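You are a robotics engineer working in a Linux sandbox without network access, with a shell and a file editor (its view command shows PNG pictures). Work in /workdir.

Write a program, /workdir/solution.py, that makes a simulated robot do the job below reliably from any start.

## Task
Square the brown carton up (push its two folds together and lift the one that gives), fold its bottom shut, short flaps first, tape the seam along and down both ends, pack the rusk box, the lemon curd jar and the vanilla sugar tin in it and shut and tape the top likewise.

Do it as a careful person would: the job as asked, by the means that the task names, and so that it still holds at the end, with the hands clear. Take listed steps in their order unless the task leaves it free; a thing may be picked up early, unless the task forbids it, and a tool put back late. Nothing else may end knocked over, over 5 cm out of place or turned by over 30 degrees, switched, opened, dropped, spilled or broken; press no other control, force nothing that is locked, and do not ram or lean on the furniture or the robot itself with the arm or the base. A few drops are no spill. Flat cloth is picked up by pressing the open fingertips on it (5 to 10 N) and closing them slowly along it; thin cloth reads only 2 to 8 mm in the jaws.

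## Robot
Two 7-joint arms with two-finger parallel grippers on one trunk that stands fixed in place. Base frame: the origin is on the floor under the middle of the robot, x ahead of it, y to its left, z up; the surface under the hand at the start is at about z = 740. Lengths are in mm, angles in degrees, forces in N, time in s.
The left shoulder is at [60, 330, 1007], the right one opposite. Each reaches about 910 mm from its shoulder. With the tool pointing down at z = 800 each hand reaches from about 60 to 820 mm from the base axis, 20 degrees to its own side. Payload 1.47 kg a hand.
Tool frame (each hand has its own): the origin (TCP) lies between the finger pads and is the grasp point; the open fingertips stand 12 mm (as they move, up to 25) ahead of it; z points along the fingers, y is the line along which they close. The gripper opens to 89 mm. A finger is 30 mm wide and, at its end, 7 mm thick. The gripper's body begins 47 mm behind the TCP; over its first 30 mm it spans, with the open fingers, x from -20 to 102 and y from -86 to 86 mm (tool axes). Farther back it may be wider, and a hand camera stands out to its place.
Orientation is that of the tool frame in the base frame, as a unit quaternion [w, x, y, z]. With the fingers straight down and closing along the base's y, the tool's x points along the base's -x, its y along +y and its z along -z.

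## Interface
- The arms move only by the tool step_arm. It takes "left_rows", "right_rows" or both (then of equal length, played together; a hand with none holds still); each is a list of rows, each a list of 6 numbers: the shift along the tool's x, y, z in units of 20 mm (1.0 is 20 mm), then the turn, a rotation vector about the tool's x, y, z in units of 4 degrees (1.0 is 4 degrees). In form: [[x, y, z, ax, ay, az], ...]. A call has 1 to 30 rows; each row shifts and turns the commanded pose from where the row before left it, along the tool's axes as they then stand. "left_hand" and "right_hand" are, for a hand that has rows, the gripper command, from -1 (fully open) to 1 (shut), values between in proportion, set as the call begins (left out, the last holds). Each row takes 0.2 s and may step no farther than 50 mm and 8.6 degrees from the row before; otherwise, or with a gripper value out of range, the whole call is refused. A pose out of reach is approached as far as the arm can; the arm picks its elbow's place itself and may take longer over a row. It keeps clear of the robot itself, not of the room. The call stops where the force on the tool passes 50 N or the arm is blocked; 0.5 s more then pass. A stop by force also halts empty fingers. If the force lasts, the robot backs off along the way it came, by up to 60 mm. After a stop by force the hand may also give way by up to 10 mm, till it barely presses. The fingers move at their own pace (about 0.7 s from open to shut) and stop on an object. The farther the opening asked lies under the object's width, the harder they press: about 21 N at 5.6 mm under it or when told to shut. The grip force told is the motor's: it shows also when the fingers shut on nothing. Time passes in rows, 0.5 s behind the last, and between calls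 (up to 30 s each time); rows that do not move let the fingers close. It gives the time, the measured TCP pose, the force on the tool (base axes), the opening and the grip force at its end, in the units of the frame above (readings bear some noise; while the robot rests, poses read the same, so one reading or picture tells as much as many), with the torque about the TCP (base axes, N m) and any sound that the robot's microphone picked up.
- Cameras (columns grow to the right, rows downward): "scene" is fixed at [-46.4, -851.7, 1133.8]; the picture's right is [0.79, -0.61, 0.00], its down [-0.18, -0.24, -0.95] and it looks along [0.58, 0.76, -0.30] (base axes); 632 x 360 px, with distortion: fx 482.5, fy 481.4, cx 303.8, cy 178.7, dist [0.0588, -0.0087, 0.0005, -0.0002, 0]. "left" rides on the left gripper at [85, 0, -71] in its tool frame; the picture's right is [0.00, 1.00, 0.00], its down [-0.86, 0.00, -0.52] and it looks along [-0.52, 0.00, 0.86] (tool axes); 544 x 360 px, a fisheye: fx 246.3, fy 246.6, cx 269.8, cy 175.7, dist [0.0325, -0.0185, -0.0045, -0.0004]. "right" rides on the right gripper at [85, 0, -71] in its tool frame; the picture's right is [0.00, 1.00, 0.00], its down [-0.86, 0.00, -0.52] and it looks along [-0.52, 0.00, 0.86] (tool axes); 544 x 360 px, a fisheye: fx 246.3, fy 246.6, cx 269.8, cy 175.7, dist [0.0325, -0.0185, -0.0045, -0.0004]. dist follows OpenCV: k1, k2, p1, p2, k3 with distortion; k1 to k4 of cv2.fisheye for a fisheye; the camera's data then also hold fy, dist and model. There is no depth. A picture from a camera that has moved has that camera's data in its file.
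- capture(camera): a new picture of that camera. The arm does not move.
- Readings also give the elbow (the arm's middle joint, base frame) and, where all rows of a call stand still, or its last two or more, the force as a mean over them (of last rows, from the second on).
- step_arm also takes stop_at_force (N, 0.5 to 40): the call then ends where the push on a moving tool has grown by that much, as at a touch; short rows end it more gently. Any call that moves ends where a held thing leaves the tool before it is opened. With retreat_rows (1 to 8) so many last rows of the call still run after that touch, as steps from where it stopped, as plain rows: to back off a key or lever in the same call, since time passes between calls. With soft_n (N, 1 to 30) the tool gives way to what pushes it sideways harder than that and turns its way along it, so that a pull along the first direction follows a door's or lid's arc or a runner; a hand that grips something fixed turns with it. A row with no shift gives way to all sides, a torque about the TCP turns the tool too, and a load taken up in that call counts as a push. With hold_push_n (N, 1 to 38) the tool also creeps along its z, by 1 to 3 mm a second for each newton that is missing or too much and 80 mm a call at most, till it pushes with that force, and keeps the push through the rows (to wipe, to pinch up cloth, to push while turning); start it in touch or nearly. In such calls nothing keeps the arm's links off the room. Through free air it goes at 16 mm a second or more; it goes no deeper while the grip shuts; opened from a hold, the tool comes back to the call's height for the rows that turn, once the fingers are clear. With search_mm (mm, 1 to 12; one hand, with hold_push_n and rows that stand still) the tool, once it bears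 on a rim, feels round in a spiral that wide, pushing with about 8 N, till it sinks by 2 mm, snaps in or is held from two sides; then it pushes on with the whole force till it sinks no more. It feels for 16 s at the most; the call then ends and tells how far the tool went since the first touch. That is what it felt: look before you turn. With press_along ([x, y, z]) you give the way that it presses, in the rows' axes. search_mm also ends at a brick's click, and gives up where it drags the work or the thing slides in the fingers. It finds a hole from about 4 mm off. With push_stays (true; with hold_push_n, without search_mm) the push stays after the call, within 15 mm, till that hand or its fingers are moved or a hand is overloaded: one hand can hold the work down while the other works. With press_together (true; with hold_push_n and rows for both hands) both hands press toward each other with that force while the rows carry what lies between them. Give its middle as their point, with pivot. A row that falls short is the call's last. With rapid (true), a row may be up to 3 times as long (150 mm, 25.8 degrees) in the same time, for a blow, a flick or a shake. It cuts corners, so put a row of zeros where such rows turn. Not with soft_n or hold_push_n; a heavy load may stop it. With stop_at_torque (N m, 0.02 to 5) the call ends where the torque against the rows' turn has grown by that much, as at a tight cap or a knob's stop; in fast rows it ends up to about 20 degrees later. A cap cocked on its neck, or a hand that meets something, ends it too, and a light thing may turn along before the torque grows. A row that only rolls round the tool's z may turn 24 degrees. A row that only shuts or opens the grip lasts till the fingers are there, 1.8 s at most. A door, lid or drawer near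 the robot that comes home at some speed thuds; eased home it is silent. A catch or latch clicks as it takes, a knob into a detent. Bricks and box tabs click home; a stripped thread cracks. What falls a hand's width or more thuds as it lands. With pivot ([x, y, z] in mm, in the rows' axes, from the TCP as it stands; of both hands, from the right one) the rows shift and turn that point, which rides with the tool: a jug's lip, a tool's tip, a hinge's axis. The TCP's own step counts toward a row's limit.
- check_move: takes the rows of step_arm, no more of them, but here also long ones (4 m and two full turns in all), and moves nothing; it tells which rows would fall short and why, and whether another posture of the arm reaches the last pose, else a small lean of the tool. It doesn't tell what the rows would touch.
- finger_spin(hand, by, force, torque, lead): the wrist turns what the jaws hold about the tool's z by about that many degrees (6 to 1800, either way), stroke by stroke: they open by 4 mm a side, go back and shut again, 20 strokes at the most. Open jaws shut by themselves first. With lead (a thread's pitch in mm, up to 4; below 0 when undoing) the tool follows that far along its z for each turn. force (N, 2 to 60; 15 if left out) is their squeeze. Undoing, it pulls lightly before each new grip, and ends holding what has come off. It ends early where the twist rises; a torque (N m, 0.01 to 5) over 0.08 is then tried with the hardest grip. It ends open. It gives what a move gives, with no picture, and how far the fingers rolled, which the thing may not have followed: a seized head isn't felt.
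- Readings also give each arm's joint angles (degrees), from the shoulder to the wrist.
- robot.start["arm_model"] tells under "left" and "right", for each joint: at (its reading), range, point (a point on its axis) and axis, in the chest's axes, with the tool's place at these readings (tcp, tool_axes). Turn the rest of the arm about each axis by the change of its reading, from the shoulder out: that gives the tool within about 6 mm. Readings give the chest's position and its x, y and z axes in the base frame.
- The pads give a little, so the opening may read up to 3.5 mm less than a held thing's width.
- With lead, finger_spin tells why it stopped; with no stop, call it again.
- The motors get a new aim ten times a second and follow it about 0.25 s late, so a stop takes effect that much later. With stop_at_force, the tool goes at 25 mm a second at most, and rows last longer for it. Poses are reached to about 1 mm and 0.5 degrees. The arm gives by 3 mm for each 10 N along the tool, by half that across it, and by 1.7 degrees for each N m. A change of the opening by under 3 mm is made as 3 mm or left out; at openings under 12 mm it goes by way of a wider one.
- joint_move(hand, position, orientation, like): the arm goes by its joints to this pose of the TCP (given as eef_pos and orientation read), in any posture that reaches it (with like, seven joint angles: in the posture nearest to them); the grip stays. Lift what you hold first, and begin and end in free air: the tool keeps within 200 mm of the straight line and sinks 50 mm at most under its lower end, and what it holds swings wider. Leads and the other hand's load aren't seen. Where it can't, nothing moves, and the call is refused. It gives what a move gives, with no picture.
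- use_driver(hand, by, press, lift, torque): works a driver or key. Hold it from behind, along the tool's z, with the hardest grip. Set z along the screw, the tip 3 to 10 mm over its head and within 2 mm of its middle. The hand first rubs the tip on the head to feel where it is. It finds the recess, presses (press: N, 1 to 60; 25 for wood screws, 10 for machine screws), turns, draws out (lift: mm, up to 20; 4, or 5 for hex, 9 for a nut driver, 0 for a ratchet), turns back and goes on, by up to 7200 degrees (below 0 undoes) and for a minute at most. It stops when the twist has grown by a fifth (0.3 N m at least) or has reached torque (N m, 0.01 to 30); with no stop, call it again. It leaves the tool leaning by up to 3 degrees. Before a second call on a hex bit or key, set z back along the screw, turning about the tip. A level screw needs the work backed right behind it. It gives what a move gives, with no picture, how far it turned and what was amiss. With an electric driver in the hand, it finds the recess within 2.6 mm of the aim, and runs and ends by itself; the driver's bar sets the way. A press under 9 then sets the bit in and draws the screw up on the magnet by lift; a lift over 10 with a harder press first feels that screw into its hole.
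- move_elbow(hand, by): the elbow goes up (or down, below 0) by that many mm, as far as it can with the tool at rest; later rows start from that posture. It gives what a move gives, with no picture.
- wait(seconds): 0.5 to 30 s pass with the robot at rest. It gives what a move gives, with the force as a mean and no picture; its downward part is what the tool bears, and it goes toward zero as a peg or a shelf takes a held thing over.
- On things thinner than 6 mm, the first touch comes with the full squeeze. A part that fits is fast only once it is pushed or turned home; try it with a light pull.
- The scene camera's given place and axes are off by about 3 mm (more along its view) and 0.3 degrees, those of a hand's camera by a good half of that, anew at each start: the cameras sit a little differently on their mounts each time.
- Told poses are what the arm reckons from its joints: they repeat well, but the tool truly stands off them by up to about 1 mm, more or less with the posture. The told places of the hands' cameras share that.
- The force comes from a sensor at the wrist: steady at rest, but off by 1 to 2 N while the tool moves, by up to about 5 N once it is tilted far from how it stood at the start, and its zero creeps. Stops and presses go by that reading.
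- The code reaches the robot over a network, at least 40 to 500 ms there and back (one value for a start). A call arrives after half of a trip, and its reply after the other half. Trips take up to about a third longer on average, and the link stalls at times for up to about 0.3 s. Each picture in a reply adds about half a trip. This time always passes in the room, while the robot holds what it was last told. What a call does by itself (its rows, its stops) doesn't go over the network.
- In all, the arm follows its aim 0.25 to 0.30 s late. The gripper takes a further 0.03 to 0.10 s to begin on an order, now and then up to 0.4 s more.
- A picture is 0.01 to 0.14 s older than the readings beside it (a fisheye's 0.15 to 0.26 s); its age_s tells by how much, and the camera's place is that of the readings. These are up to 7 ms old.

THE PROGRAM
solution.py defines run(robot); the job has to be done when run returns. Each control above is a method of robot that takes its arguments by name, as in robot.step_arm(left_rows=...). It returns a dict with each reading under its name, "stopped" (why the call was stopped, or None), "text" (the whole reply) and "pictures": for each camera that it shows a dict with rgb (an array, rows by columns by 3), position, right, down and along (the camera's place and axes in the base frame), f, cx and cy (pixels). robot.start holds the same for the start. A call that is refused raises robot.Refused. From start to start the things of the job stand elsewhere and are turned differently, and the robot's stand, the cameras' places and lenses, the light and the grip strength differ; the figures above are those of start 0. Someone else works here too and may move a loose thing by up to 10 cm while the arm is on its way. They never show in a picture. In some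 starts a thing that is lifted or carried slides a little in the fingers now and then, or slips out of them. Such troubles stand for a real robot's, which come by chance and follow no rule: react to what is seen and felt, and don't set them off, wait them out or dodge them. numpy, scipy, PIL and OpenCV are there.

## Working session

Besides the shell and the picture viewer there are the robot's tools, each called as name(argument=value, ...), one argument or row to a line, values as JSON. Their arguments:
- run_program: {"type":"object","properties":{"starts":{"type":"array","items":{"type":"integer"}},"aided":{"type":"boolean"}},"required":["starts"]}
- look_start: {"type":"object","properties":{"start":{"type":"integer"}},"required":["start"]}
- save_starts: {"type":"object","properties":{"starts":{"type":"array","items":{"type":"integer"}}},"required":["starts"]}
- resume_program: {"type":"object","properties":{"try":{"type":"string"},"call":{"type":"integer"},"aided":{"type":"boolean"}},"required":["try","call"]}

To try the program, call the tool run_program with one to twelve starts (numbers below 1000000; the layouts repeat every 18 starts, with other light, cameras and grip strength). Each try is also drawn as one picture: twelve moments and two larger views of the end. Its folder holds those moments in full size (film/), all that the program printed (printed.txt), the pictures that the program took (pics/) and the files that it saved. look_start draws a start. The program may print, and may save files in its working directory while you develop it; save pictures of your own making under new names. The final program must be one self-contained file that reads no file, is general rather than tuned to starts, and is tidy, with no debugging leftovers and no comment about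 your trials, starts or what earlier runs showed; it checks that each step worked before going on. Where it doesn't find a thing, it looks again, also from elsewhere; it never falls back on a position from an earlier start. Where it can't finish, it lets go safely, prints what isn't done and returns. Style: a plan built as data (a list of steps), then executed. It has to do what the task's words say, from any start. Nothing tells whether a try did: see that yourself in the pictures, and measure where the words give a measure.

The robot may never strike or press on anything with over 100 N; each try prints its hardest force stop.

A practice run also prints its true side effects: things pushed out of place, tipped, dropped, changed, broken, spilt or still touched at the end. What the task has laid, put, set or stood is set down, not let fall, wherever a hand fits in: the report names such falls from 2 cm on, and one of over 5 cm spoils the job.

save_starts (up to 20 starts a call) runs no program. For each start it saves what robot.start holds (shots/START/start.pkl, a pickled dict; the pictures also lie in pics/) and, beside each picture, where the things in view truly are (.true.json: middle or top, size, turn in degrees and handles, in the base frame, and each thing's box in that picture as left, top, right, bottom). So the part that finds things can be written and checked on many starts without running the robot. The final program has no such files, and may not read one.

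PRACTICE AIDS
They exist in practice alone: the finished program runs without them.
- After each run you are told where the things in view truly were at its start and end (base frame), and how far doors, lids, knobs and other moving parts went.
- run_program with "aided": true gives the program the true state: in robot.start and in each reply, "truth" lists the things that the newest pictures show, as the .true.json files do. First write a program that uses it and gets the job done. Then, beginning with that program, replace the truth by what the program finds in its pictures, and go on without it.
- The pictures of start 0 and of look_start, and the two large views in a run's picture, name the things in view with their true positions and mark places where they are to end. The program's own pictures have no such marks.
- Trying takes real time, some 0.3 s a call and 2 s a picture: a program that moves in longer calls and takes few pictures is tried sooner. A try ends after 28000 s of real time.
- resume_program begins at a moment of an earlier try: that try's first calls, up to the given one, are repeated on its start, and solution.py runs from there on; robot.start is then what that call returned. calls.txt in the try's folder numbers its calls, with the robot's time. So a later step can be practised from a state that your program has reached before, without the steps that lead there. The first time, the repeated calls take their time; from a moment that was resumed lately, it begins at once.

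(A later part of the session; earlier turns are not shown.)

```bash
cd /workdir; sed -n 1,330p src/d_job.py
```

```text
# ---------------------------------------------------------------- the job

WORK_YAW = -97.
SHUT_TIP = np.array([[a * x, b * y, z] for x, y, z in ((15, 6, 24.6), (8, 12.5, 17))
                     for a in (1, -1) for b in (1, -1)])
CARRY_GRIP = pose(HANDLE, [sin(47), 0, -cos(47)], X)
DRAG_GRIP = pose(HANDLE, -Z, X)
SET_ROWS = 10
WALL_PUSH, SEAM_PUSH = 7., 10.
ASIDE = turn(Y, -28)

# how far the carton reaches from its frame: near, far, low and high
EXTENT = {'squared': (-ON_FLAPS, ON_FLAPS, -FACE, FACE), 'on its side': (-ON_FLAPS, ON_BOTTOM, -FACE, FACE),
          'shut': (-FACE, FACE, -ON_FLAPS, ON_BOTTOM)}

# where each good stands in the carton: u, v, the height of the floor, the tool's heading and its lean to that side
PLACES = {'rusk box': (0, 4, -LONG_HINGE, 90, -13), 'lemon curd jar': (71, -11, -SHORT_HINGE, 147, 17),
          'vanilla sugar tin': (-71, -11, -SHORT_HINGE, 33, 17)}


def on_flap(tool, hinge, outward, angle, radius, off=0., inside=False):
    """The shut fingertips, turned like tool, on a flap that is folded in by angle; in the carton's frame."""
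    along = Z * cos(angle) - outward * sin(angle)
    normal = (outward * cos(angle) + Z * sin(angle)) * (-1 if inside else 1)
    tip = np.array([0, 0, tip_length(0)])
    depth = -(((SHUT_TIP - tip) @ tool[:3, :3].T) @ normal).min()
    return touching(tool, tip, hinge + radius * along + normal * (depth + off + (0 if inside else CARD)))


class Job:
    def __init__(self, robot):
        self.rig = Rig(robot)
        self.eyes = Eyes(self.rig)
        self.flat = self.box = self.spot = self.hold = None
        self.gun = self.gun_home = self.in_hand = None
        self.opened, self.parked, self.folded, self.spread = 0, False, False, False
        self.goods, self.packed, self.moved = {}, set(), set()

    # ---- looking round

    def survey(self):
        eyes = self.eyes
        self.rig.travel(1030, **{hand: eyes.over(eyes.STATIONS[hand][0]) for hand in HANDS})
        for name in GOODS:
            self.goods[name] = found(eyes.search(['left'], [WARES[name]], BOARD, 0), name).pose
        self.withdraw('left')
        self.flat = found(eyes.search(['right'], [CARTON['flat']], TABLE, -92), 'flat carton').pose
        self.gun = found(eyes.search(['right'], [GUN[1]], GUN_LEVEL, 0), 'tape gun').pose
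        x = float(np.clip(self.flat[0, 3] - 80, 425, 440))
        y = self.clear_of_goods(x, WORK_YAW, END + 125, -170.)
        self.spot = frame(x, y, TABLE, WORK_YAW + np.interp(y, [-300, -230], [-5, 0]))

    def clear_of_goods(self, x, yaw, distance, most):
        """The y, at most the given one, of a carton's middle that has all goods that far off its left."""
        u = toward(yaw)
        return min([most] + [(T[:2, 3] @ u[:2] + distance - x * u[0]) / u[1] for T in self.goods.values()])

    def withdraw(self, *hands):
        goals = {hand: downward([400, -500 * SIDE[hand], 1030], 0) for hand in hands}
        if any(max(gap(goal, self.rig.aim[hand])) > 10 for hand, goal in goals.items()):
            self.rig.travel(1030, **goals)

    def see_carton(self, guess, *states):
        fit = self.eyes.follow('right', [CARTON[state] for state in states], guess, yaw_of(guess) + 90)
        require(fit, f'the carton is not seen {" or ".join(states)}')
        return fit

    def find_box(self, *states):
        rig = self.rig
        left = rig.aim['left']
        beside = at(inv(self.box), left[:3, 3])[0] + 260
        if beside > 0 and 'held shut' not in states:
            rig.move(left=shift(-beside * self.box[:3, 0] + max(0, 920 - left[2, 3]) * Z) @ left)
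        fit = self.see_carton(self.box, *states)
        self.box = fit.pose
        return fit

    def place_box(self, *states):
        """Finds the upright carton, and takes it back to its spot if it has strayed."""
        fit = self.find_box(*states)
        goal = raised(self.spot, self.box[2, 3] - TABLE)
        way, angle = gap(self.box, goal)
        if way > 28 or angle > 6:
            corners = box_corners(-FACE, FACE, TABLE - goal[2, 3], ON_FLAPS)
            self.carry(goal, corners, (0, 29), {'left': (49, -40), 'right': (38, -40)})
            self.box = goal
            fit = self.find_box(*states)
        return fit

    def feel(self, hand, place, direction, offset, wanted, free, give=0.6):
        """The offset along direction, a way in the carton's frame, at which the hand at place bears with that force.

        Hand and carton are expected to yield by give mm for each newton."""
        direction, missing = self.box[:3, :3] @ direction, 0.
        for _ in range(12):
            self.rig.move(**{hand: shift(offset * direction) @ place}, speed=3, rest=2)
            before, missing = missing, wanted + (self.rig.force(hand) - free) @ direction
            if abs(missing) < 0.15 * wanted:
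                return offset
            give /= 2 if before * missing < 0 else 1
            offset += float(np.clip(missing, -4, 4)) * give
        raise Trouble(f'the {hand} hand does not find the carton')

    # ---- the tape gun

    def find_gun(self):
        options = [GUN[1], GUN[-1]]
        heading = float(np.clip(wrap(yaw_of(self.gun), 180), -30, 30))
        fit = self.eyes.follow('right', options, self.gun, heading) or self.eyes.search(['right'], options, GUN_LEVEL, 0)
        self.gun = found(fit, 'tape gun').pose
        return fit

    def drag_gun(self, *way):
        rig = self.rig
        grip = self.gun @ DRAG_GRIP
        rig.travel(900, right=raised(grip, 60), grips={'right': 50})
        seen = self.eyes.look('right').find(GUN[1], self.gun, 12, 5)
        require(gap(seen.pose @ DRAG_GRIP, grip)[0] < 9 and seen.score > 0.35, 'the tape gun is no longer where it was')
        rig.move(right=grip, speed=15)
        rig.take('right', HANDLE_WIDTH, 0, 'handle of the tape gun')
        rig.move(right=[raised(T @ DRAG_GRIP, 1) for T in way], speed=15, swing=3)
        self.gun = way[-1]
        rig.release('right', 45)
        rig.move(right=raised(rig.aim['right'], 60))

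    def parking(self):
        return frame(735, at(self.gun_home, HUB)[1] - 25, GUN_LEVEL, 5) @ shift(-HUB)

    def park_gun(self):
        if self.parked:
            return
        require(self.find_gun().name == GUN[1].name, 'the tape gun lies upturned')
        if self.box is None:
            self.gun_home = self.gun
        self.drag_gun(shift(10, -20, 0) @ self.gun, self.parking())
        self.parked = True

    def return_gun(self):
        self.find_gun()
        room = at(inv(self.box) @ self.gun_home, HUB)[0] - END - 70
        home = shift(0, np.clip(room, -35, 0), 0) @ self.gun_home
        self.drag_gun(shift(60, -20, 0) @ home, home)

    def pick_gun(self):
        rig = self.rig
        self.parked = False
        require(self.find_gun().name == GUN[1].name and gap(self.gun, self.parking())[0] < 40, 'the tape gun is not at hand')
        grip = self.gun @ CARRY_GRIP
        rig.travel(880, right=raised(grip, 14), grips={'right': 44})
        require(rig.move(right=raised(grip, -9), speed=2, stop_at_force=4), 'the hand does not meet the tape gun')
        rig.take('right', HANDLE_WIDTH, 0, 'handle of the tape gun')
        self.in_hand = inv(self.gun) @ rig.tool('right')
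        self.check_grip()
        rig.move(right=raised(self.gun, 35) @ self.in_hand, speed=8)

    def check_grip(self):
        self.eyes.look('right')

    def put_gun_down(self):
        rig = self.rig
        self.gun = self.parking()
        rig.move(right=self.gun_swing()[::-1] + [raised(self.gun, 35) @ self.in_hand], speed=22, swing=5)
        self.check_grip()
        rig.move(right=raised(self.gun, -10) @ self.in_hand, speed=4, stop_at_force=5)
        rig.release('right', 44)
        rig.move(right=raised(rig.aim['right'], 70))
        self.in_hand, self.parked = None, True

    def gun_swing(self):
        """The way of the hand from above the lying gun to beside the carton, its wrist going straight."""
        first, last = raised(self.gun, 130) @ self.in_hand, self.roller(200, 40, 10, 20)
        return [between(first @ shift(WRIST), last @ shift(WRIST), s) @ shift(-WRIST) for s in np.linspace(0, 1, 7)]

    # ---- squaring up

    def slide_flat(self):
        rig = self.rig
        goal = frame(450, self.clear_of_goods(450, -90, HALF_U + 150, min(-130., self.flat[1, 3] - 15)), TABLE, -90)

        def hands(carton, height):
            return {hand: carton @ touching(downward(np.zeros(3), 90, lean, 180), [0, 0, tip_length(0)], [u, 0, height])
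                    for hand, u, lean in (('left', -60, 20), ('right', 205, 0))}
        for _ in range(3):
            fit = self.see_carton(self.flat, 'flat', *['half open'] * (self.opened > 0))
            self.flat, self.opened = fit.pose, fit.figures.get('angle', 0)
            way, angle = gap(self.flat, goal)
            if self.opened > 10 or way < 18 and angle < 6:
                return
            rig.travel(880, **hands(self.flat, 30), grips={'left': 0, 'right': 0})
            rig.move(**hands(self.flat, 2), speed=6, rest=1)
            aside = shift(0, -25, 0)
            stations = [hands(T, 2) for T in (aside @ self.flat, aside @ goal, goal)]
            rig.move(**{hand: [s[hand] for s in stations] for hand in HANDS}, speed=10, swing=2)
            rig.move(**hands(goal, 60), speed=15)
            rig.move(left=shift(0, 130, 100) @ rig.aim['left'])
            self.flat = goal
        raise Trouble('the flat carton does not slide to where there is room')

    def square_up(self):
        rig, C = self.rig, self.flat
        tip = tip_length(60)

        def stop(u, lean, z=None):
            z = 30 * sin(lean) - 0.7 + 0.2 * (lean - 4) if z is None else z
            return C @ shift(u, 0, z) @ turn(Y, -lean) @ pose([-15, 0, tip], -Z, -X)

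        def prop(angle, push=1.5):
            return stop(-HALF_U + 40 * cos(angle) - CARD * sin(angle) + push, max(10, angle - 63),
                        CARD + 40 * sin(angle) + CARD * cos(angle))

        def lifter(u, z, overhang):
            return C @ shift(u, 0, z) @ turn(Y, -overhang) @ pose([15, 0, tip - 10], -Z, -X)

        def presser(angle, lean, inward=0., down=0.):
            u, z = HALF_U + 1.5 + 2 * HALF_V * cos(angle), CARD + 2.5 + 2 * HALF_V * sin(angle)
            return C @ shift(u - inward, 0, z - down) @ turn(Y, lean) @ pose([0, 0, tip], -Z, -X)

        def fold(angle):
            return HALF_U + 2 * HALF_V * cos(angle) + CARD * sin(angle), CARD + 2 + 2 * HALF_V * sin(angle)

        def backing(angle, push=0.):
            return stop(-HALF_U + push - CARD * sin(angle), np.interp(angle, [55, 76], [4, 14]))

        def opening(angle):
            share = np.interp(angle, [9, 16, 32], [1, 0.55, 0.1])
            u, z = fold(angle)
            return backing(angle, 25 * share), lifter(u - 16 * share, z, np.interp(angle, [10, 40], [12, 0]))

        def overfolding(angle):
            push = np.interp(angle, [32, 60, 68, 77, 90, 100, 130], [4, 2, 2.5, 6, 8, 7, 3])
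            way = np.interp(angle, [60, 77], [angle / 2, 90])
            return presser(angle, np.interp(angle, [30, 62, 82, 100], [60, 50, 15, 0]), push * cos(way), push * sin(way))

        def both(pairs, **how):
            rig.move([pair[0] for pair in pairs], [pair[1] for pair in pairs], **how)

        def push_open():
            rig.travel(860, raised(stop(-118, 4), 3), lifter(268, 11, 12), grips={'left': 60, 'right': 60}, speed=30)
            rig.move(left=stop(-116, 4), speed=2)
            both([opening(2)], speed=2.5, rest=1)
            require(rig.force('right')[1] < -10, 'the folds of the carton are not between the hands')
            both([opening(a) for a in steps(2, 16, 1.8)], speed=2.5)
            both([opening(a) for a in steps(16, 34, 3.6)], speed=10, rest=2)
            if np.linalg.norm(rig.force('right')) > 9:
                both([opening(a) for a in steps(34, 2, 4)] + [(stop(-118, 4), lifter(268, 11, 12))], speed=8)
                raise Trouble('the carton did not open')
            self.opened = 33
            both([opening(a) for a in steps(34, 76, 6)], speed=10, rest=SET_ROWS)
            both([(backing(a, 1), lifter(*fold(a), 0)) for a in steps(76, 14, 5)], speed=10)
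            both([(backing(14, -2), lifter(285, 50, 0)), (backing(14, -2), lifter(280, 130, 0))], speed=20)

        if self.opened > 10:
            rig.travel(950, backing(14, -8), presser(self.opened + 12, 20), grips={'left': 60, 'right': 60}, speed=30)
        else:
            push_open()
        above = self.opened + 12
        both([(backing(14), presser(above, 20))], speed=20)
        rig.move(right=[presser(a, np.interp(a, [14, 45], [35, 20])) for a in steps(above, 14, 5)], speed=12)
        both([(backing(14, 2.5), overfolding(14))], speed=6, swing=5)
        both([(backing(a, 2.5), overfolding(a)) for a in steps(14, 77, 4)]
             + [(prop(a), overfolding(a)) for a in steps(77, 92, 3)], speed=8, rest=2)
        require(rig.force('right')[2] > 5, 'the fingers lost the fold of the carton')
        rig.move(left=[prop(92, -8), raised(prop(92, -25), 50), raised(prop(92, -140), 170)], speed=25)
        rig.move(right=[overfolding(a) for a in steps(92, 132, 4)], speed=9)
        for peak in range(136, 152, 3):
            rig.move(right=overfolding(peak), speed=4, rest=2)
            if rig.force('right')[2] > 9:
                break
        require(rig.force('right')[2] > 3, 'the fingers lost the fold of the carton')
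        rig.move(right=[overfolding(a) for a in (*[peak] * SET_ROWS, *steps(peak, 92, 4))], speed=9)
        rig.move(right=raised(rig.aim['right'], 20), speed=3)
        self.box = C @ shift(-10, 0, FACE)
        self.find_box('squared')

    # ---- turning the carton over

    def carry(self, end, corners, contact, stance):
        """Takes the carton between both hands, by its end walls, and sets it down with its frame at end."""
        rig, start = self.rig, self.box

        def hands(carton, off):
            poses = {}
            for hand, side in SIDE.items():
                slope, wrist = stance[hand]
                T = pose(np.zeros(3), [-side * cos(slope), 0, -sin(slope)], -Z)
                T = touching(T, [-15, 0, tip_length(45)], [side * (END + off), 0, 0])
                poses[hand] = carton @ shift(0, *contact) @ turn(X, wrist) @ T
            return poses

        def squeeze(carton):
            return (rig.force('right') - rig.force('left')) @ carton[:3, 0] / 2

        def lifted(s):
            T = between(start, end, s)
            return raised(T, TABLE + 10 - at(T, corners)[:, 2].min())

        rig.travel(start[2, 3] + corners[:, 2].max() + 60, **hands(start, 32), grips={'left': 45, 'right': 45})
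        rig.move(**hands(start, 18), speed=12, rest=2)
        free, off = squeeze(start), -4.
        for _ in range(5):
            rig.move(**hands(start, off), speed=3, rest=2)
            missing = 8 - (squeeze(start) - free)
            if abs(missing) < 1.2:
                break
            off -= float(np.clip(missing * 0.7, -3, 3))
        require(abs(missing) < 3, 'the carton is not between the hands')
        path = [hands(lifted(s), off) for s in np.linspace(0, 1, 16)]
        rig.move(**{hand: [p[hand] for p in path] for hand in HANDS}, speed=16, swing=6, rest=2)
        rig.move(**hands(raised(end, -0.5), off), speed=4, rest=1)
        rig.move(**{hand: [T, raised(T, 60)] for hand, T in hands(end, 22).items()}, speed=15)

    def roll(self, state, result, height, offset, contact, left, right):
        """Rolls the carton a quarter turn away from the robot; its middle ends that high and that far off its spot."""
        self.find_box(state)
        start, goal = self.box, shift(*offset, height) @ self.spot
        self.carry(goal @ turn(X, -90), box_corners(*EXTENT[state]), contact, {'left': left, 'right': right})
        self.box = goal
        try:
            self.find_box(result)
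        except Trouble:
            self.box = start
            raise

    # ---- flaps

    def fold_short_flaps(self, peak):
        rig = self.rig
        F = self.place_box('open', 'shorts in').pose

        def tips(angles, off=0.):
```

```bash
cd /workdir; sed -n 330,608p src/d_job.py; cat src/e_plan.py
```

```text
        def tips(angles, off=0.):
            return {hand: [F @ on_flap(downward(np.zeros(3), 90 - 90 * side, np.interp(a, [110, 150], [15, 6]), 90 - 90 * side),
                                       np.array([side * HALF_U, 0, SHORT_HINGE]), side * X, a,
                                       np.interp(a, [110, 165], [52, 42]), off) for a in angles]
                    for hand, side in SIDE.items()}
        start = tips([0], 14)
        rig.travel(F[2, 3] + ON_FLAPS + 45, start['left'][0], start['right'][0], grips={'left': 0, 'right': 0})
        require(not rig.move(**tips([0, 10, 20]), speed=9, stop_at_force=15), 'a short flap is jammed')
        rig.move(**tips([*steps(20, peak, 8), *[peak] * SET_ROWS, *steps(peak, 55, 10)]), speed=9)
        rig.move(**{hand: shift(F[:3, :3] @ [side * 45, 0, 80]) @ rig.aim[hand] for hand, side in SIDE.items()}, speed=20)
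        angles = self.find_box('shorts in', 'open').figures
        require(min(angles.get(side, 0) for side in HANDS) > 48 and gap(F, self.box)[0] < 35, 'a short flap is not folded in')

    def fold_long_flaps(self):
        rig = self.rig
        fit = self.place_box('shorts in', *['ajar', 'shut'] * self.folded)
        F, clear = fit.pose, fit.pose[2, 3] + ON_FLAPS + 45
        near_angle, far_angle = (fit.figures.get('long', 88) + side * fit.figures.get('uneven', 0) for side in (-1, 1))

        def fork(height):
            v = np.interp(height, [-5, 12], [46, 37])
            return F @ touching(downward(np.zeros(3), 90, 12, 90), [15, 0, tip_length(89)], [0, v, SHORT_HINGE + height])

        def near_tool(angle):
            return ASIDE @ downward(np.zeros(3), -90, np.interp(angle, [0, 55], [12, 25]), -90)

        def near_face(angle, off=0., radius=47.):
            return F @ on_flap(near_tool(angle), np.array([-45, -HALF_V, LONG_HINGE]), -Y, angle, radius, off)

        def near(angle, bite=0.):
            if angle > 65:
                return near_face(angle, 0, np.interp(angle, [65, 73], [74, 47]))
            along, outer = Z * cos(angle) + Y * sin(angle), Z * sin(angle) - Y * cos(angle)
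            edge = [-45, -HALF_V, LONG_HINGE] + (FLAP - bite * np.interp(angle, [35, 62], [1, 0])) * along + CARD * outer
            return F @ touching(near_tool(angle), [0, 6, tip_length(0)], edge)

        def far(angle, off=0.):
            T = downward(np.zeros(3), 90, np.interp(angle, [0, 70], [12, 25]), 90)
            return F @ on_flap(T, np.array([88, HALF_V, LONG_HINGE]), Y, angle, np.interp(angle, [40, 90], [60, 55]), off)

        if fit.name == 'shorts in':
            rig.travel(clear, near(near_angle, -20), fork(50), grips={'left': 0, 'right': 89})
            free = rig.force('left')
            rig.move(near(near_angle, -3), [fork(12), fork(-5)], speed=6, rest=1)
            require(rig.force('right')[2] < 18, 'the short flaps do not go down')
            bite = self.feel('left', near(near_angle), -Z, 2., 6, free)
            self.folded = True
            rig.move(left=[near(a, bite) for a in (*steps(near_angle, 65, 5), *steps(65, 73, 2), *steps(73, 90, 5))]
                     + [self.holder(-45, -42, -15)], speed=7, rest=2)
            require((rig.force('left') - free)[2] > 5, 'the first long flap did not go down')
            rig.move(right=[fork(12), fork(40)], speed=10)
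            rig.travel(clear, right=far(far_angle, 25), grips={'right': 0})
            rig.move(right=[far(a) for a in (far_angle, *steps(far_angle, 90, 8))] + [far(90, -8)], speed=9)
        else:
            angles = [min(near_angle, far_angle) - 5, *steps(min(near_angle, far_angle) - 5, 90, 6)]
            rig.travel(clear, near_face(angles[0], 20), far(angles[0], 20), grips={'left': 0, 'right': 0})
            rig.move([near_face(a) for a in angles] + [self.holder(-45, -42, -15)], [far(a) for a in angles] + [far(90, -8)], speed=7)
        self.hold = self.holder(35, -6, -11, 30)
        rig.move(left=[self.holder(-45, -42, -2), self.holder(35, -6, 0, 30), self.hold], speed=6, rest=1)
        rig.move(right=shift(F[:3, :3] @ [30, 30, 70]) @ rig.aim['right'], speed=12)

    def holder(self, u, v, height, lean=25.):
        """The left hand with its fingertips' lower edge that high above the shut flaps."""
        T = ASIDE @ downward(np.zeros(3), -90, lean, -90)
        return self.box @ touching(T, [15, 6, tip_length(0)], [u, v, ON_BOTTOM + height])

    def spread_long_flaps(self):
        """Bends the long top flaps outward, which makes room for the hand."""
        self.place_box('open')
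        self.bend_long_flaps(0, -97, -40)
        self.folded = False
        self.find_box('spread')

    def raise_long_flaps(self):
        """Bends them back until they stand about upright, but not in the short flaps' way."""
        for more in (0, 2, 5, 8):
            angles = self.place_box('spread' if self.spread else 'open').figures
            angle, uneven = angles['long'], abs(angles['uneven'])
            if angle < -15:
                self.bend_long_flaps(angle + 5, 3 + more, -18)
            elif angle + uneven / 2 > -2:
                self.bend_long_flaps(angle, -25 - more, -7)
            else:
                return
        raise Trouble('the long flaps do not stand upright')

    def bend_long_flaps(self, first, peak, last):
        """Pushes both long flaps at once from the first angle to the peak, and lets them spring back to the last."""
        rig, F = self.rig, self.box

        def tip(side, angle, off):
            T = (ASIDE if side < 0 else np.eye(4)) @ downward(np.zeros(3), 0, 15, 90 * side)
            hinge = np.array([-25, side * HALF_V, LONG_HINGE])
            if peak < first:
                return on_flap(T, hinge, side * Y, angle, 62, off, inside=True)
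            edge = hinge + FLAP * (Z * cos(angle) - side * Y * sin(angle)) + side * (CARD + off) * Y
            return touching(T, [0, 12.5 * side, tip_length(0) - 16], edge)

        def tips(angles, off=0.):
            return {hand: [F @ tip(side, a, off) for a in angles] for hand, side in SIDE.items()}
        start = tips([first], 9 if peak < first else 22)
        for hand in ('right', 'left'):
            rig.travel(F[2, 3] + ON_FLAPS + 45, **{hand: start[hand][0]}, grips={hand: 0})
        rig.move(**tips([first, *steps(first, peak, 8), *[peak] * SET_ROWS, *steps(peak, last, 10)]), speed=9)
        self.spread = last < -30
        rig.move(**{hand: raised(rig.aim[hand], 70) for hand in HANDS}, speed=20)

    # ---- taping

    def roller(self, u, height, tilt, v=0.):
        """The hand that holds the roller at u and that high above the shut flaps, the handle tilted ahead.

        Beside the seam the gun leans back over it, which keeps the wrist in reach."""
        gun = pose(np.zeros(3), Y, -Z * cos(tilt) - X * sin(tilt))
        return self.box @ shift(u, v, ON_BOTTOM + height) @ turn(X, v / 8) @ gun @ self.in_hand

    def lay_tape(self):
        rig = self.rig
        self.find_box('held shut')
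        self.pick_gun()
        wall, top = END + ROLLER, ROLLER
        rig.move(right=self.gun_swing() + [self.roller(150, 30, 10, 72), self.roller(-50, 30, 10, 72),
                                           self.roller(-wall - 30, 20, 12, 20)], speed=24, swing=5)
        rig.move(left=self.hold, right=self.roller(-wall - 14, -FIRST_LEG, 8), speed=12, rest=2)
        rig.settle('right')
        self.check_grip()
        free = rig.force('right')
        start = -wall + self.feel('right', self.roller(-wall, -FIRST_LEG, 8), X, 2., WALL_PUSH, free, 1.5)
        rig.move(right=[self.roller(start, 19, 8), self.roller(-END + 8, 19, 10), self.roller(-END + 10, 9, 10)], speed=4)
        level = top - self.feel('right', self.roller(-END + 12, top, 10), -Z, 4., SEAM_PUSH, free)
        rig.move(left=[raised(self.hold, 18), self.holder(-20, -68, 8, 32), self.holder(-20, -68, -10, 32)], speed=10)
        rig.move(right=[self.roller(20, level, 25), self.roller(END - 10, level - 2, 52)], speed=7, swing=3)
        corner = ((END + 4, level - 2), (wall + 11, level + 1), (wall + 11, -22))
        rig.move(right=[self.roller(u, height, 52) for u, height in corner], speed=3)
        finish = wall - self.feel('right', self.roller(wall, -22, 52), -X, -2., WALL_PUSH, free, 1.5)
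        rig.move(right=self.roller(finish, -LAST_LEG, 52), speed=4, rest=2)
        for tilt in (38, 33):
            rig.move(right=self.roller(finish, -LAST_LEG, tilt), swing=2, rest=2)

    def leave_tape(self):
        rig = self.rig
        wall = END + ROLLER
        rig.move(right=[self.roller(wall + 40, -LAST_LEG, 36), self.roller(wall + 60, 0, 20)], speed=8, swing=4, rest=2)
        rig.move(left=[self.holder(-20, -68, 10, 32), self.holder(-150, -66, 110)], speed=20)
        self.put_gun_down()

    def check_tape(self):
        F = self.find_box('shut').pose
        seen = {0: self.eyes.last}
        tools = {hand: self.eyes.above(at(F, side * 270, 0, ON_BOTTOM), yaw_of(F) + 90, 200) for hand, side in SIDE.items()}
        self.rig.travel(F[2, 3] + ON_BOTTOM + 110, **tools)
        seen.update({side: self.eyes.look(hand) for hand, side in SIDE.items()})
        for end, where in ((0, 'along the seam'), (-1, 'down the left end'), (1, 'down the right end')):
            require(seen[end].find(TAPE[end], F, 0, 0).score > TAPE[end].least, f'there is no tape {where}')

    # ---- packing

    def inside(self, name):
        """Where the last look into the carton shows the good, if it does."""
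        u, v, floor, heading, _ = PLACES[name]
        fit = self.eyes.last.find(WARES[name], self.box @ frame(u, v, floor, heading), 170, WARES[name].swing)
        u, v, _ = at(inv(self.box), fit.pose[:3, 3])
        return fit.pose if fit.score > 0.48 and abs(u) < HALF_U and abs(v) < HALF_V else None

    def find_good(self, name):
        hands = sorted(HANDS, key=lambda hand: abs(self.goods[name][1, 3] + 60 - SHOULDER[hand][1]))
        self.withdraw(hands[1])
        fit = self.eyes.follow(hands[0], [WARES[name]], self.goods[name])
        if not fit:
            self.withdraw(hands[0])
            fit = self.eyes.search(hands, [WARES[name]], BOARD, 0)
        if gap(found(fit, name).pose, self.goods[name])[0] > 12:
            self.moved.add(name)
        self.goods[name] = fit.pose

    def choose_grip(self, name, hand, grip, place):
        """The cost of taking the good with that hand, and the good's frame turned the best way for it."""
        good = self.goods[name]
        others = [T for other, T in self.goods.items() if other != name and other not in self.packed]

        def cost(T):
            fingers = at(T, [[0, 44, 0], [0, -44, 0]])
            room = min([50] + [np.linalg.norm(p - other[:3, 3]) for p in fingers for other in others])
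            body = at(inv(self.box) @ T @ grip, HAND_BALLS[:, :3])
            spare = np.linalg.norm(np.maximum(abs(body) - [END, FACE + 60, ON_FLAPS], 0), axis=1) - HAND_BALLS[:, 3]
            room = min(room, spare.min() + 25)
            return (max(-40, *(strain(hand, P @ grip) for P in (T, raised(T, 150), raised(place, 150))))
                    + 2 * (50 - room) + max(0, at(T, 130, 0, 0)[0] - 600) / 3 + gap(T, place)[1] / 30)
        turns = np.arange(0, 360, 15 if name in LIDS else 180)
        return min(((cost(T), T) for T in (good @ turn(Z, yaw) for yaw in turns)), key=lambda option: option[0])

    def reach_for(self, name, grip, place):
        """Brings a hand over a good that stands outside the carton. Tells which hand, and the good's frame."""
        rig, clear = self.rig, self.box[2, 3] + ON_FLAPS + 70
        hand = min(HANDS, key=lambda hand: self.choose_grip(name, hand, grip, place)[0])
        self.withdraw('right' if hand == 'left' else 'left')
        T = self.choose_grip(name, hand, grip, place)[1]
        rig.travel(clear, **{hand: raised(T @ grip, 85)}, grips={hand: GOODS[name][1] + 20})
        fit = self.eyes.look(hand).find(WARES[name], self.goods[name], 18, min(12, WARES[name].swing))
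        require(fit.score > 0.8 * WARES[name].least, f'the {name} is no longer where it was')
        T, self.goods[name] = fit.pose @ inv(self.goods[name]) @ T, fit.pose
        if name in self.moved:
            T[2, 3] = self.feel_level(hand, name, T @ grip)
        return hand, T

    def feel_level(self, hand, name, tool):
        """Touches the top of a good to tell whether it stands on the board or on the table."""
        rig, (_, width, height) = self.rig, GOODS[name]
        corner = SHUT_TIP[(SHUT_TIP @ tool[2, :3]).argmin()] * [1, 0, 1]
        probe = touching(tool, corner, [*self.goods[name][:2, 3], BOARD + height])
        rig.grip(**{hand: 0})
        rig.move(**{hand: raised(probe, 8)}, speed=15)
        on_board = rig.move(**{hand: raised(probe, -5)}, speed=1, stop_at_force=2)
        rig.move(**{hand: raised(probe, 30)}, speed=15)
        rig.grip(**{hand: width + 20})
        return BOARD if on_board else TABLE

    def pack(self, name):
        rig = self.rig
        F = self.place_box('spread').pose
        u, v, floor, heading, lean = PLACES[name]
        place, width = F @ frame(u, v, floor, heading), GOODS[name][1]
        grip = downward([0 if name in LIDS else 4, 0, 28], 0, lean, 0) @ shift(0, 0, -16)
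        fallen = self.inside(name)
        if fallen is None:
            self.find_good(name)
            hand, T = self.reach_for(name, grip, place)
            rig.move(**{hand: raised(T @ grip, 35)}, speed=20)
        else:
            hand, T = 'right', fallen @ turn(Z, 180 * (gap(fallen, place)[1] > 90))
            self.withdraw('left')
            rig.travel(F[2, 3] + ON_FLAPS + 65, right=raised(T @ grip, 150), grips={hand: width + 12})
        require(not rig.move(**{hand: T @ grip}, speed=5, stop_at_force=6), f'the fingers do not get round the {name}')
        rig.take(hand, width - 1, width - 9, name)
        try:
            rig.travel(F[2, 3] + ON_FLAPS + 65, **{hand: raised(place @ grip, 150)}, speed=25)
            rig.move(**{hand: raised(place @ grip, 25)}, speed=12)
            rig.move(**{hand: raised(place @ grip, -8)}, speed=3, stop_at_force=3)
        finally:
            self.goods[name] = frame(*rig.aim[hand][:2, 3], BOARD, 0)
            self.moved.add(name)
        rig.release(hand, width + 6)
        rig.move(**{hand: raised(rig.aim[hand], 160)}, speed=15)
        self.find_box('spread')
        require(self.inside(name) is not None, f'the {name} is not seen in the carton')
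        self.packed.add(name)

    # ---- when a step has gone wrong

    def let_go(self):
        """Sets down what the hands hold and takes them out of the way."""
        rig = self.rig
        if 'right' not in rig.holds and self.in_hand is not None:
            self.gun, self.in_hand = frame(*at(rig.aim['right'] @ inv(self.in_hand), HUB)[:2], GUN_LEVEL, 0) @ shift(-HUB), None
        free = [hand for hand in HANDS if hand not in rig.holds]
        if free:
            backed = {hand: rig.aim[hand] @ shift(0, 0, -15) for hand in free}
            rig.move(**{hand: [T, in_reach(hand, raised(T, max(0, 1000 - T[2, 3])))] for hand, T in backed.items()}, speed=20)
        for hand in list(rig.holds):
            if self.in_hand is not None:
                rig.move(right=raised(rig.aim[hand], max(0, self.roller(0, 40, 10)[2, 3] - rig.aim[hand][2, 3])), speed=15)
                self.put_gun_down()
                continue
            rig.move(**{hand: raised(rig.aim[hand], TABLE + 30 - rig.aim[hand][2, 3])}, speed=5, stop_at_force=4)
            rig.release(hand, rig.width(hand) + 12)
            rig.move(**{hand: raised(rig.aim[hand], 1000 - rig.aim[hand][2, 3])}, speed=20)
        for hand in HANDS:
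            self.withdraw(hand)


def found(fit, name):
    require(fit, f'the {name} is nowhere to be seen')
    return fit


def box_corners(near, far, low, high):
    return np.array(list(itertools.product((-END, END), (near, far), (low, high))))


# ---------------------------------------------------------------- the plan

# A step: what it is for, the method that does it, its arguments, and by how many steps to go on after each failure.
Step = collections.namedtuple('Step', 'what action arguments fallback', defaults=((), (0,)))
TRIES = 5


def shut_and_tape(side, short_peak, jammed):
    return [
        Step(f'fold the short {side} flaps', Job.fold_short_flaps, (short_peak,), jammed),
        Step('have the tape gun at hand', Job.park_gun),
        Step(f'fold the long {side} flaps', Job.fold_long_flaps),
        Step(f'tape the {side} seam and both ends', Job.lay_tape, fallback=(-2,)),
        Step('put the tape gun down', Job.leave_tape, fallback=(1,)),
        Step('have the tape gun out of the way', Job.park_gun),
        Step(f'check the tape on the {side}', Job.check_tape, fallback=(0, -4))]


PLAN = [
    Step('find the things', Job.survey),
    Step('move the tape gun out of the way', Job.park_gun),
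    Step('slide the flat carton to where there is room', Job.slide_flat),
    Step('square the carton up', Job.square_up, fallback=(-1,)),
    Step('stand the carton bottom up', Job.roll, ('squared', 'open', ON_FLAPS, (0, 0), (0, 38), (31, 52), (32, 45))),
    *shut_and_tape('bottom', 145, (0,)),
    Step('lay the carton on its side', Job.roll, ('shut', 'on its side', FACE, (40, -10), (-38, 0), (36, 47), (32, 20))),
    Step('stand the carton on its bottom', Job.roll, ('on its side', 'open', ON_BOTTOM, (0, 0), (-29, 38), (49, 50), (38, 50))),
    Step('spread the long top flaps', Job.spread_long_flaps),
    *[Step(f'pack the {name}', Job.pack, (name,)) for name in GOODS],
    Step('raise the long top flaps', Job.raise_long_flaps),
    *shut_and_tape('top', 122, (-1, 0)),
    Step('put the tape gun back', Job.return_gun),
    Step('take the hands clear', Job.withdraw, HANDS)]


def execute(job, plan, refusal, index=0):
    """Works through the steps. Returns those that are left undone."""
    failures = collections.Counter()
    while index < len(plan):
        step = plan[index]
        try:
            step.action(job, *step.arguments)
            index += 1
        except (Trouble, refusal) as trouble:
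            print(f'Could not {step.what}: {trouble}.')
            onward = step.fallback[failures[index] % len(step.fallback)]
            failures[index] += 1
            for _ in range(3):
                try:
                    job.let_go()
                    break
                except (Trouble, refusal) as further:
                    print(f'While letting go: {further}.')
            if failures[index] >= TRIES:
                return plan[index:]
            index += onward
    return []


def run(robot):
    undone = execute(Job(robot), PLAN, robot.Refused)
    print('Not done: ' + '; '.join(step.what for step in undone) + '.' if undone else 'The carton is packed, shut and taped.')
```

```bash
cd /workdir; cat dev.py; cat lg.sh; cat ed.py
```

```text
"""dev wrapper: builds job.py from src/, truth-driven eyes, logging, resume at step boundaries"""
import sys,os,pickle,json,time,importlib.util
sys.path.insert(0,'/workdir')
import numpy as np
import job as J
from job import *
np.set_printoptions(precision=1,suppress=True,linewidth=200)
def tdict(t):
    if isinstance(t,dict): t=t.get('things',t)
    return {x['name'].replace('brown carton ',''):x for x in (t or [])}
def brief(T):
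    c=T.get('brown carton')
    return (f"{c['centre']} {c['yaw']} {c['tilt']} " if c else '')+' '.join(f"{''.join(w[0] for w in k.split()) if 'bottom' not in k else k[0]+'Bf'}={x['now']:.0f}" for k,x in sorted(T.items()) if 'now' in x)
class Counter:
    def __init__(s,robot): s.r=robot;s.n=0;s.start=robot.start;s.Refused=robot.Refused;s.last=None;s.moved=0;s.shots=[];s.tag='';s.w={}
    def __getattr__(s,k):
        f=getattr(s.r,k)
        def g(**a):
            r=f(**a);s.n+=1;s.last=r;s.w.update({h:r[h+'_width'] for h in HANDS if h+'_width' in r})
            if k=='capture':
                s.shots=s.shots[-1:];s.shots.append(dict(tool={h:(r[h+'_eef_pos'],r[h+'_orientation']) for h in HANDS if h+'_eef_pos' in r},n=s.n,tag=s.tag,cam=a['camera'],pic={**r['pictures'][a['camera']],'w':s.w.get(a['camera'],0)},truth=r.get('truth')))
                pickle.dump(s.shots[-1],open(f'shot_{s.n:03d}.pkl','wb'))
            elif k not in('check_move','wait'):
                s.moved=s.n
                hs=[h for h in HANDS if h+'_rows' in a or a.get('hand')==h]
                print(f"  #{s.n} t{r['clock']:.0f} {k[:4]}{len(a.get(hs[0]+'_rows',[])) if hs else ''}",*[f"{h[0]}:{np.array(r[h+'_eef_pos']).round().astype(int)} F{np.array(r[h+'_force'])} w{r[h+'_width']:.0f} q{np.array(r[h+'_joint angles']).round().astype(int)}".replace('  ',' ').replace('  ',' ') for h in hs],(r['stopped'] or '')[:90],*[l for l in r['text'].split('\n') if 'sound' in l.lower()])
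            return r
        return g
def true_pose(name,T,fit):
    if name in GOODS: c=T.get(name);return c and frame(*c['centre'][:2],c['centre'][2]-GOODS[name][2]/2,c['yaw'])
    if 'gun' in name: c=T.get('red tape gun');return c and frame(*c['centre'][:2],GUN_LEVEL,c['yaw'])@shift(141.5,-50.5*(-1 if 'up' in name else 1),0)
    c=T.get('brown carton')
    if not c or name=='tape': return None
    F=frame(*c['centre'][:2],fit.pose[2,3],-97+wrap(c['yaw']+97,180))
    return min((F@shift(0,d,0) for d in (76.6,-76.6)),key=lambda A:gap(A,fit.pose)[0]) if 45<c['tilt']<135 else F
def spy(R):
    find=J.View.find
    def logged(s,sought,guess,reach,swing):
        t0=time.process_time();f=find(s,sought,guess,reach,swing);T=tdict(R.shots[-1]['truth']);true=true_pose(f.name,T,f);e=''
        if true is not None: e=f"err {np.r_[at(inv(true),f.pose[:3,3])[:2],0 if f.name in LIDS else wrap(yaw_of(f.pose)-yaw_of(true),180 if f.name in GOODS else 360)]}"
        fl=' '.join(w for w in brief(T).split() if '=' in w and (w.startswith('lw') or w[1:3]==('Bf' if f.pose[2,3]>830 else 'tf'))) if f.name in CARTON and f.figures else ''
        print(f"   SEE#{R.shots[-1]['n']} {f.name} {f.score:.2f} {f.pose[:3,3].round().astype(int)} {yaw_of(f.pose):.0f} {e}",*[f'{k}={v:.0f}' for k,v in f.figures.items()],'|',fl,f'{time.process_time()-t0:.1f}s')
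        with open('finds.pkl','ab') as o: pickle.dump((R.shots[-1]['n'],sought.name,sought.outline.args if hasattr(sought.outline,'args') else (),guess,reach,swing,tuple(f)),o)
        return f
    J.View.find=logged
import clear
TRACE=set()
def watch(job):
    rig=job.rig;play=rig.play
    def logged(paths,grips,**o):
        w={h:grips.get(h,rig.width(h)) for h in HANDS};n=len(next(iter(paths.values())));d=[];g=[];low=[]
        for k in [*range(0,n,2),n-1]:
            T={h:paths[h][k] if h in paths else rig.aim[h] for h in HANDS}
            d.append(clear.hands(T['left'],w['left'],T['right'],w['right']))
            if job.in_hand is not None:
                G=at(T['right']@inv(job.in_hand),clear.GUN)
                g.append(clear.tree(int(w['left']/5)*5).query(at(inv(T['left']),G))[0].min())
        if min(d)<25 or (g and min(g)<25): print(f'   ! hands {min(d):.0f} at row {2*np.argmin(d)}/{n}',f'gun-left {min(g):.0f} at {2*np.argmin(g)}' if g else '')
        r=play(paths,grips,**o)
        if rig.robot.step in TRACE:
            rig.robot.capture(camera='scene');print('      >',brief(tdict(rig.robot.last.get('truth'))))
        return r
    rig.play=logged
def session(robot,plan=None,resume=None,stop=None,most=6):
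    """resume=(run, k): k-th executed step of that run"""
    out=sys.stdout;sys.stdout=open('log.txt','w',buffering=1)
    try: _session(robot,plan or J.PLAN,resume,stop,most)
    finally:
        sys.stdout=out;L=open('log.txt').read().split('\n')
        print([l for l in L if l.startswith('==')][-1][:90],*[l[:130] for l in L if l.startswith(('Could','While'))],sep='\n')
class Stop(Exception): pass
def _session(robot,plan,resume,stop,most):
    R=Counter(robot);job=J.Job(R);first=0;saved=[];watch(job);spy(R);fails=[0]
    if resume:
        saved=pickle.load(open(f'/workdir/runs/{resume[0]}/states.pkl','rb'))[:resume[1]+1]
        first,n,aim,holds,state=pickle.loads(saved.pop());R.n=R.moved=n;job.rig.aim=aim;job.rig.holds=holds;job.__dict__.update(state)
    def wrapped(i,st):
        def act(job,*a):
            saved.append(pickle.dumps((i,R.moved,job.rig.aim,job.rig.holds,{k:v for k,v in job.__dict__.items() if k not in('rig','eyes')})))
            pickle.dump(saved,open('states.pkl','wb'));R.step=i;R.tag=f'{i} {st.action.__name__}'
            print(f'== step {i} k{len(saved)-1} (resume call {R.moved})',st.what)
            if i==stop or fails[0]>=most: raise Stop
            try: st.action(job,*a)
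            except Trouble as e:
                fails[0]+=1;print('TROUBLE',e,'|',[x.lineno for x in __import__('traceback').extract_tb(e.__traceback__)][1:],job.rig.reading['text'][-150:].replace('\n',' '));R.tag='trouble'
                for c in('scene','right'): R.capture(camera=c);T=tdict(R.last.get('truth'));print('   TRUE',brief(T),*[f"{k}:{T[k]['centre']}{T[k]['yaw']},{T[k].get('tilt')}" for k in(*GOODS,'red tape gun') if k in T])
                raise
        return st._replace(action=act)
    try: print('== end; undone',len(J.execute(job,[wrapped(i,st) for i,st in enumerate(plan)],robot.Refused,first)))
    except Stop: pass
#!/bin/bash
# lg.sh run_start K0 K1 [q] : log of executed steps k0..k1
f=$(ls -d /workdir/runs/$1*|head -1)/log.txt
if [ -n "$4" ]; then sed -n "/== step [0-9]* k$2 /,/== step [0-9]* k$3 /p" $f | sed 's/  */ /g; s/\[ /[/g' | cut -c1-200; else sed -n "/== step [0-9]* k$2 /,/== step [0-9]* k$3 /p" $f | sed 's/q\[[^]]*\]//g; s/stopped in row/S/; s/\.0,/,/g; s/  */ /g; s/\[ /[/g; s/ t[0-9]* step/ s/' | cut -c1-150; fi
def sub(p,*pairs):
    s=open(p).read()
    for a,b in pairs:
        assert s.count(a)==1,(s.count(a),a)
        s=s.replace(a,b)
    open(p,'w').write(s)
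```

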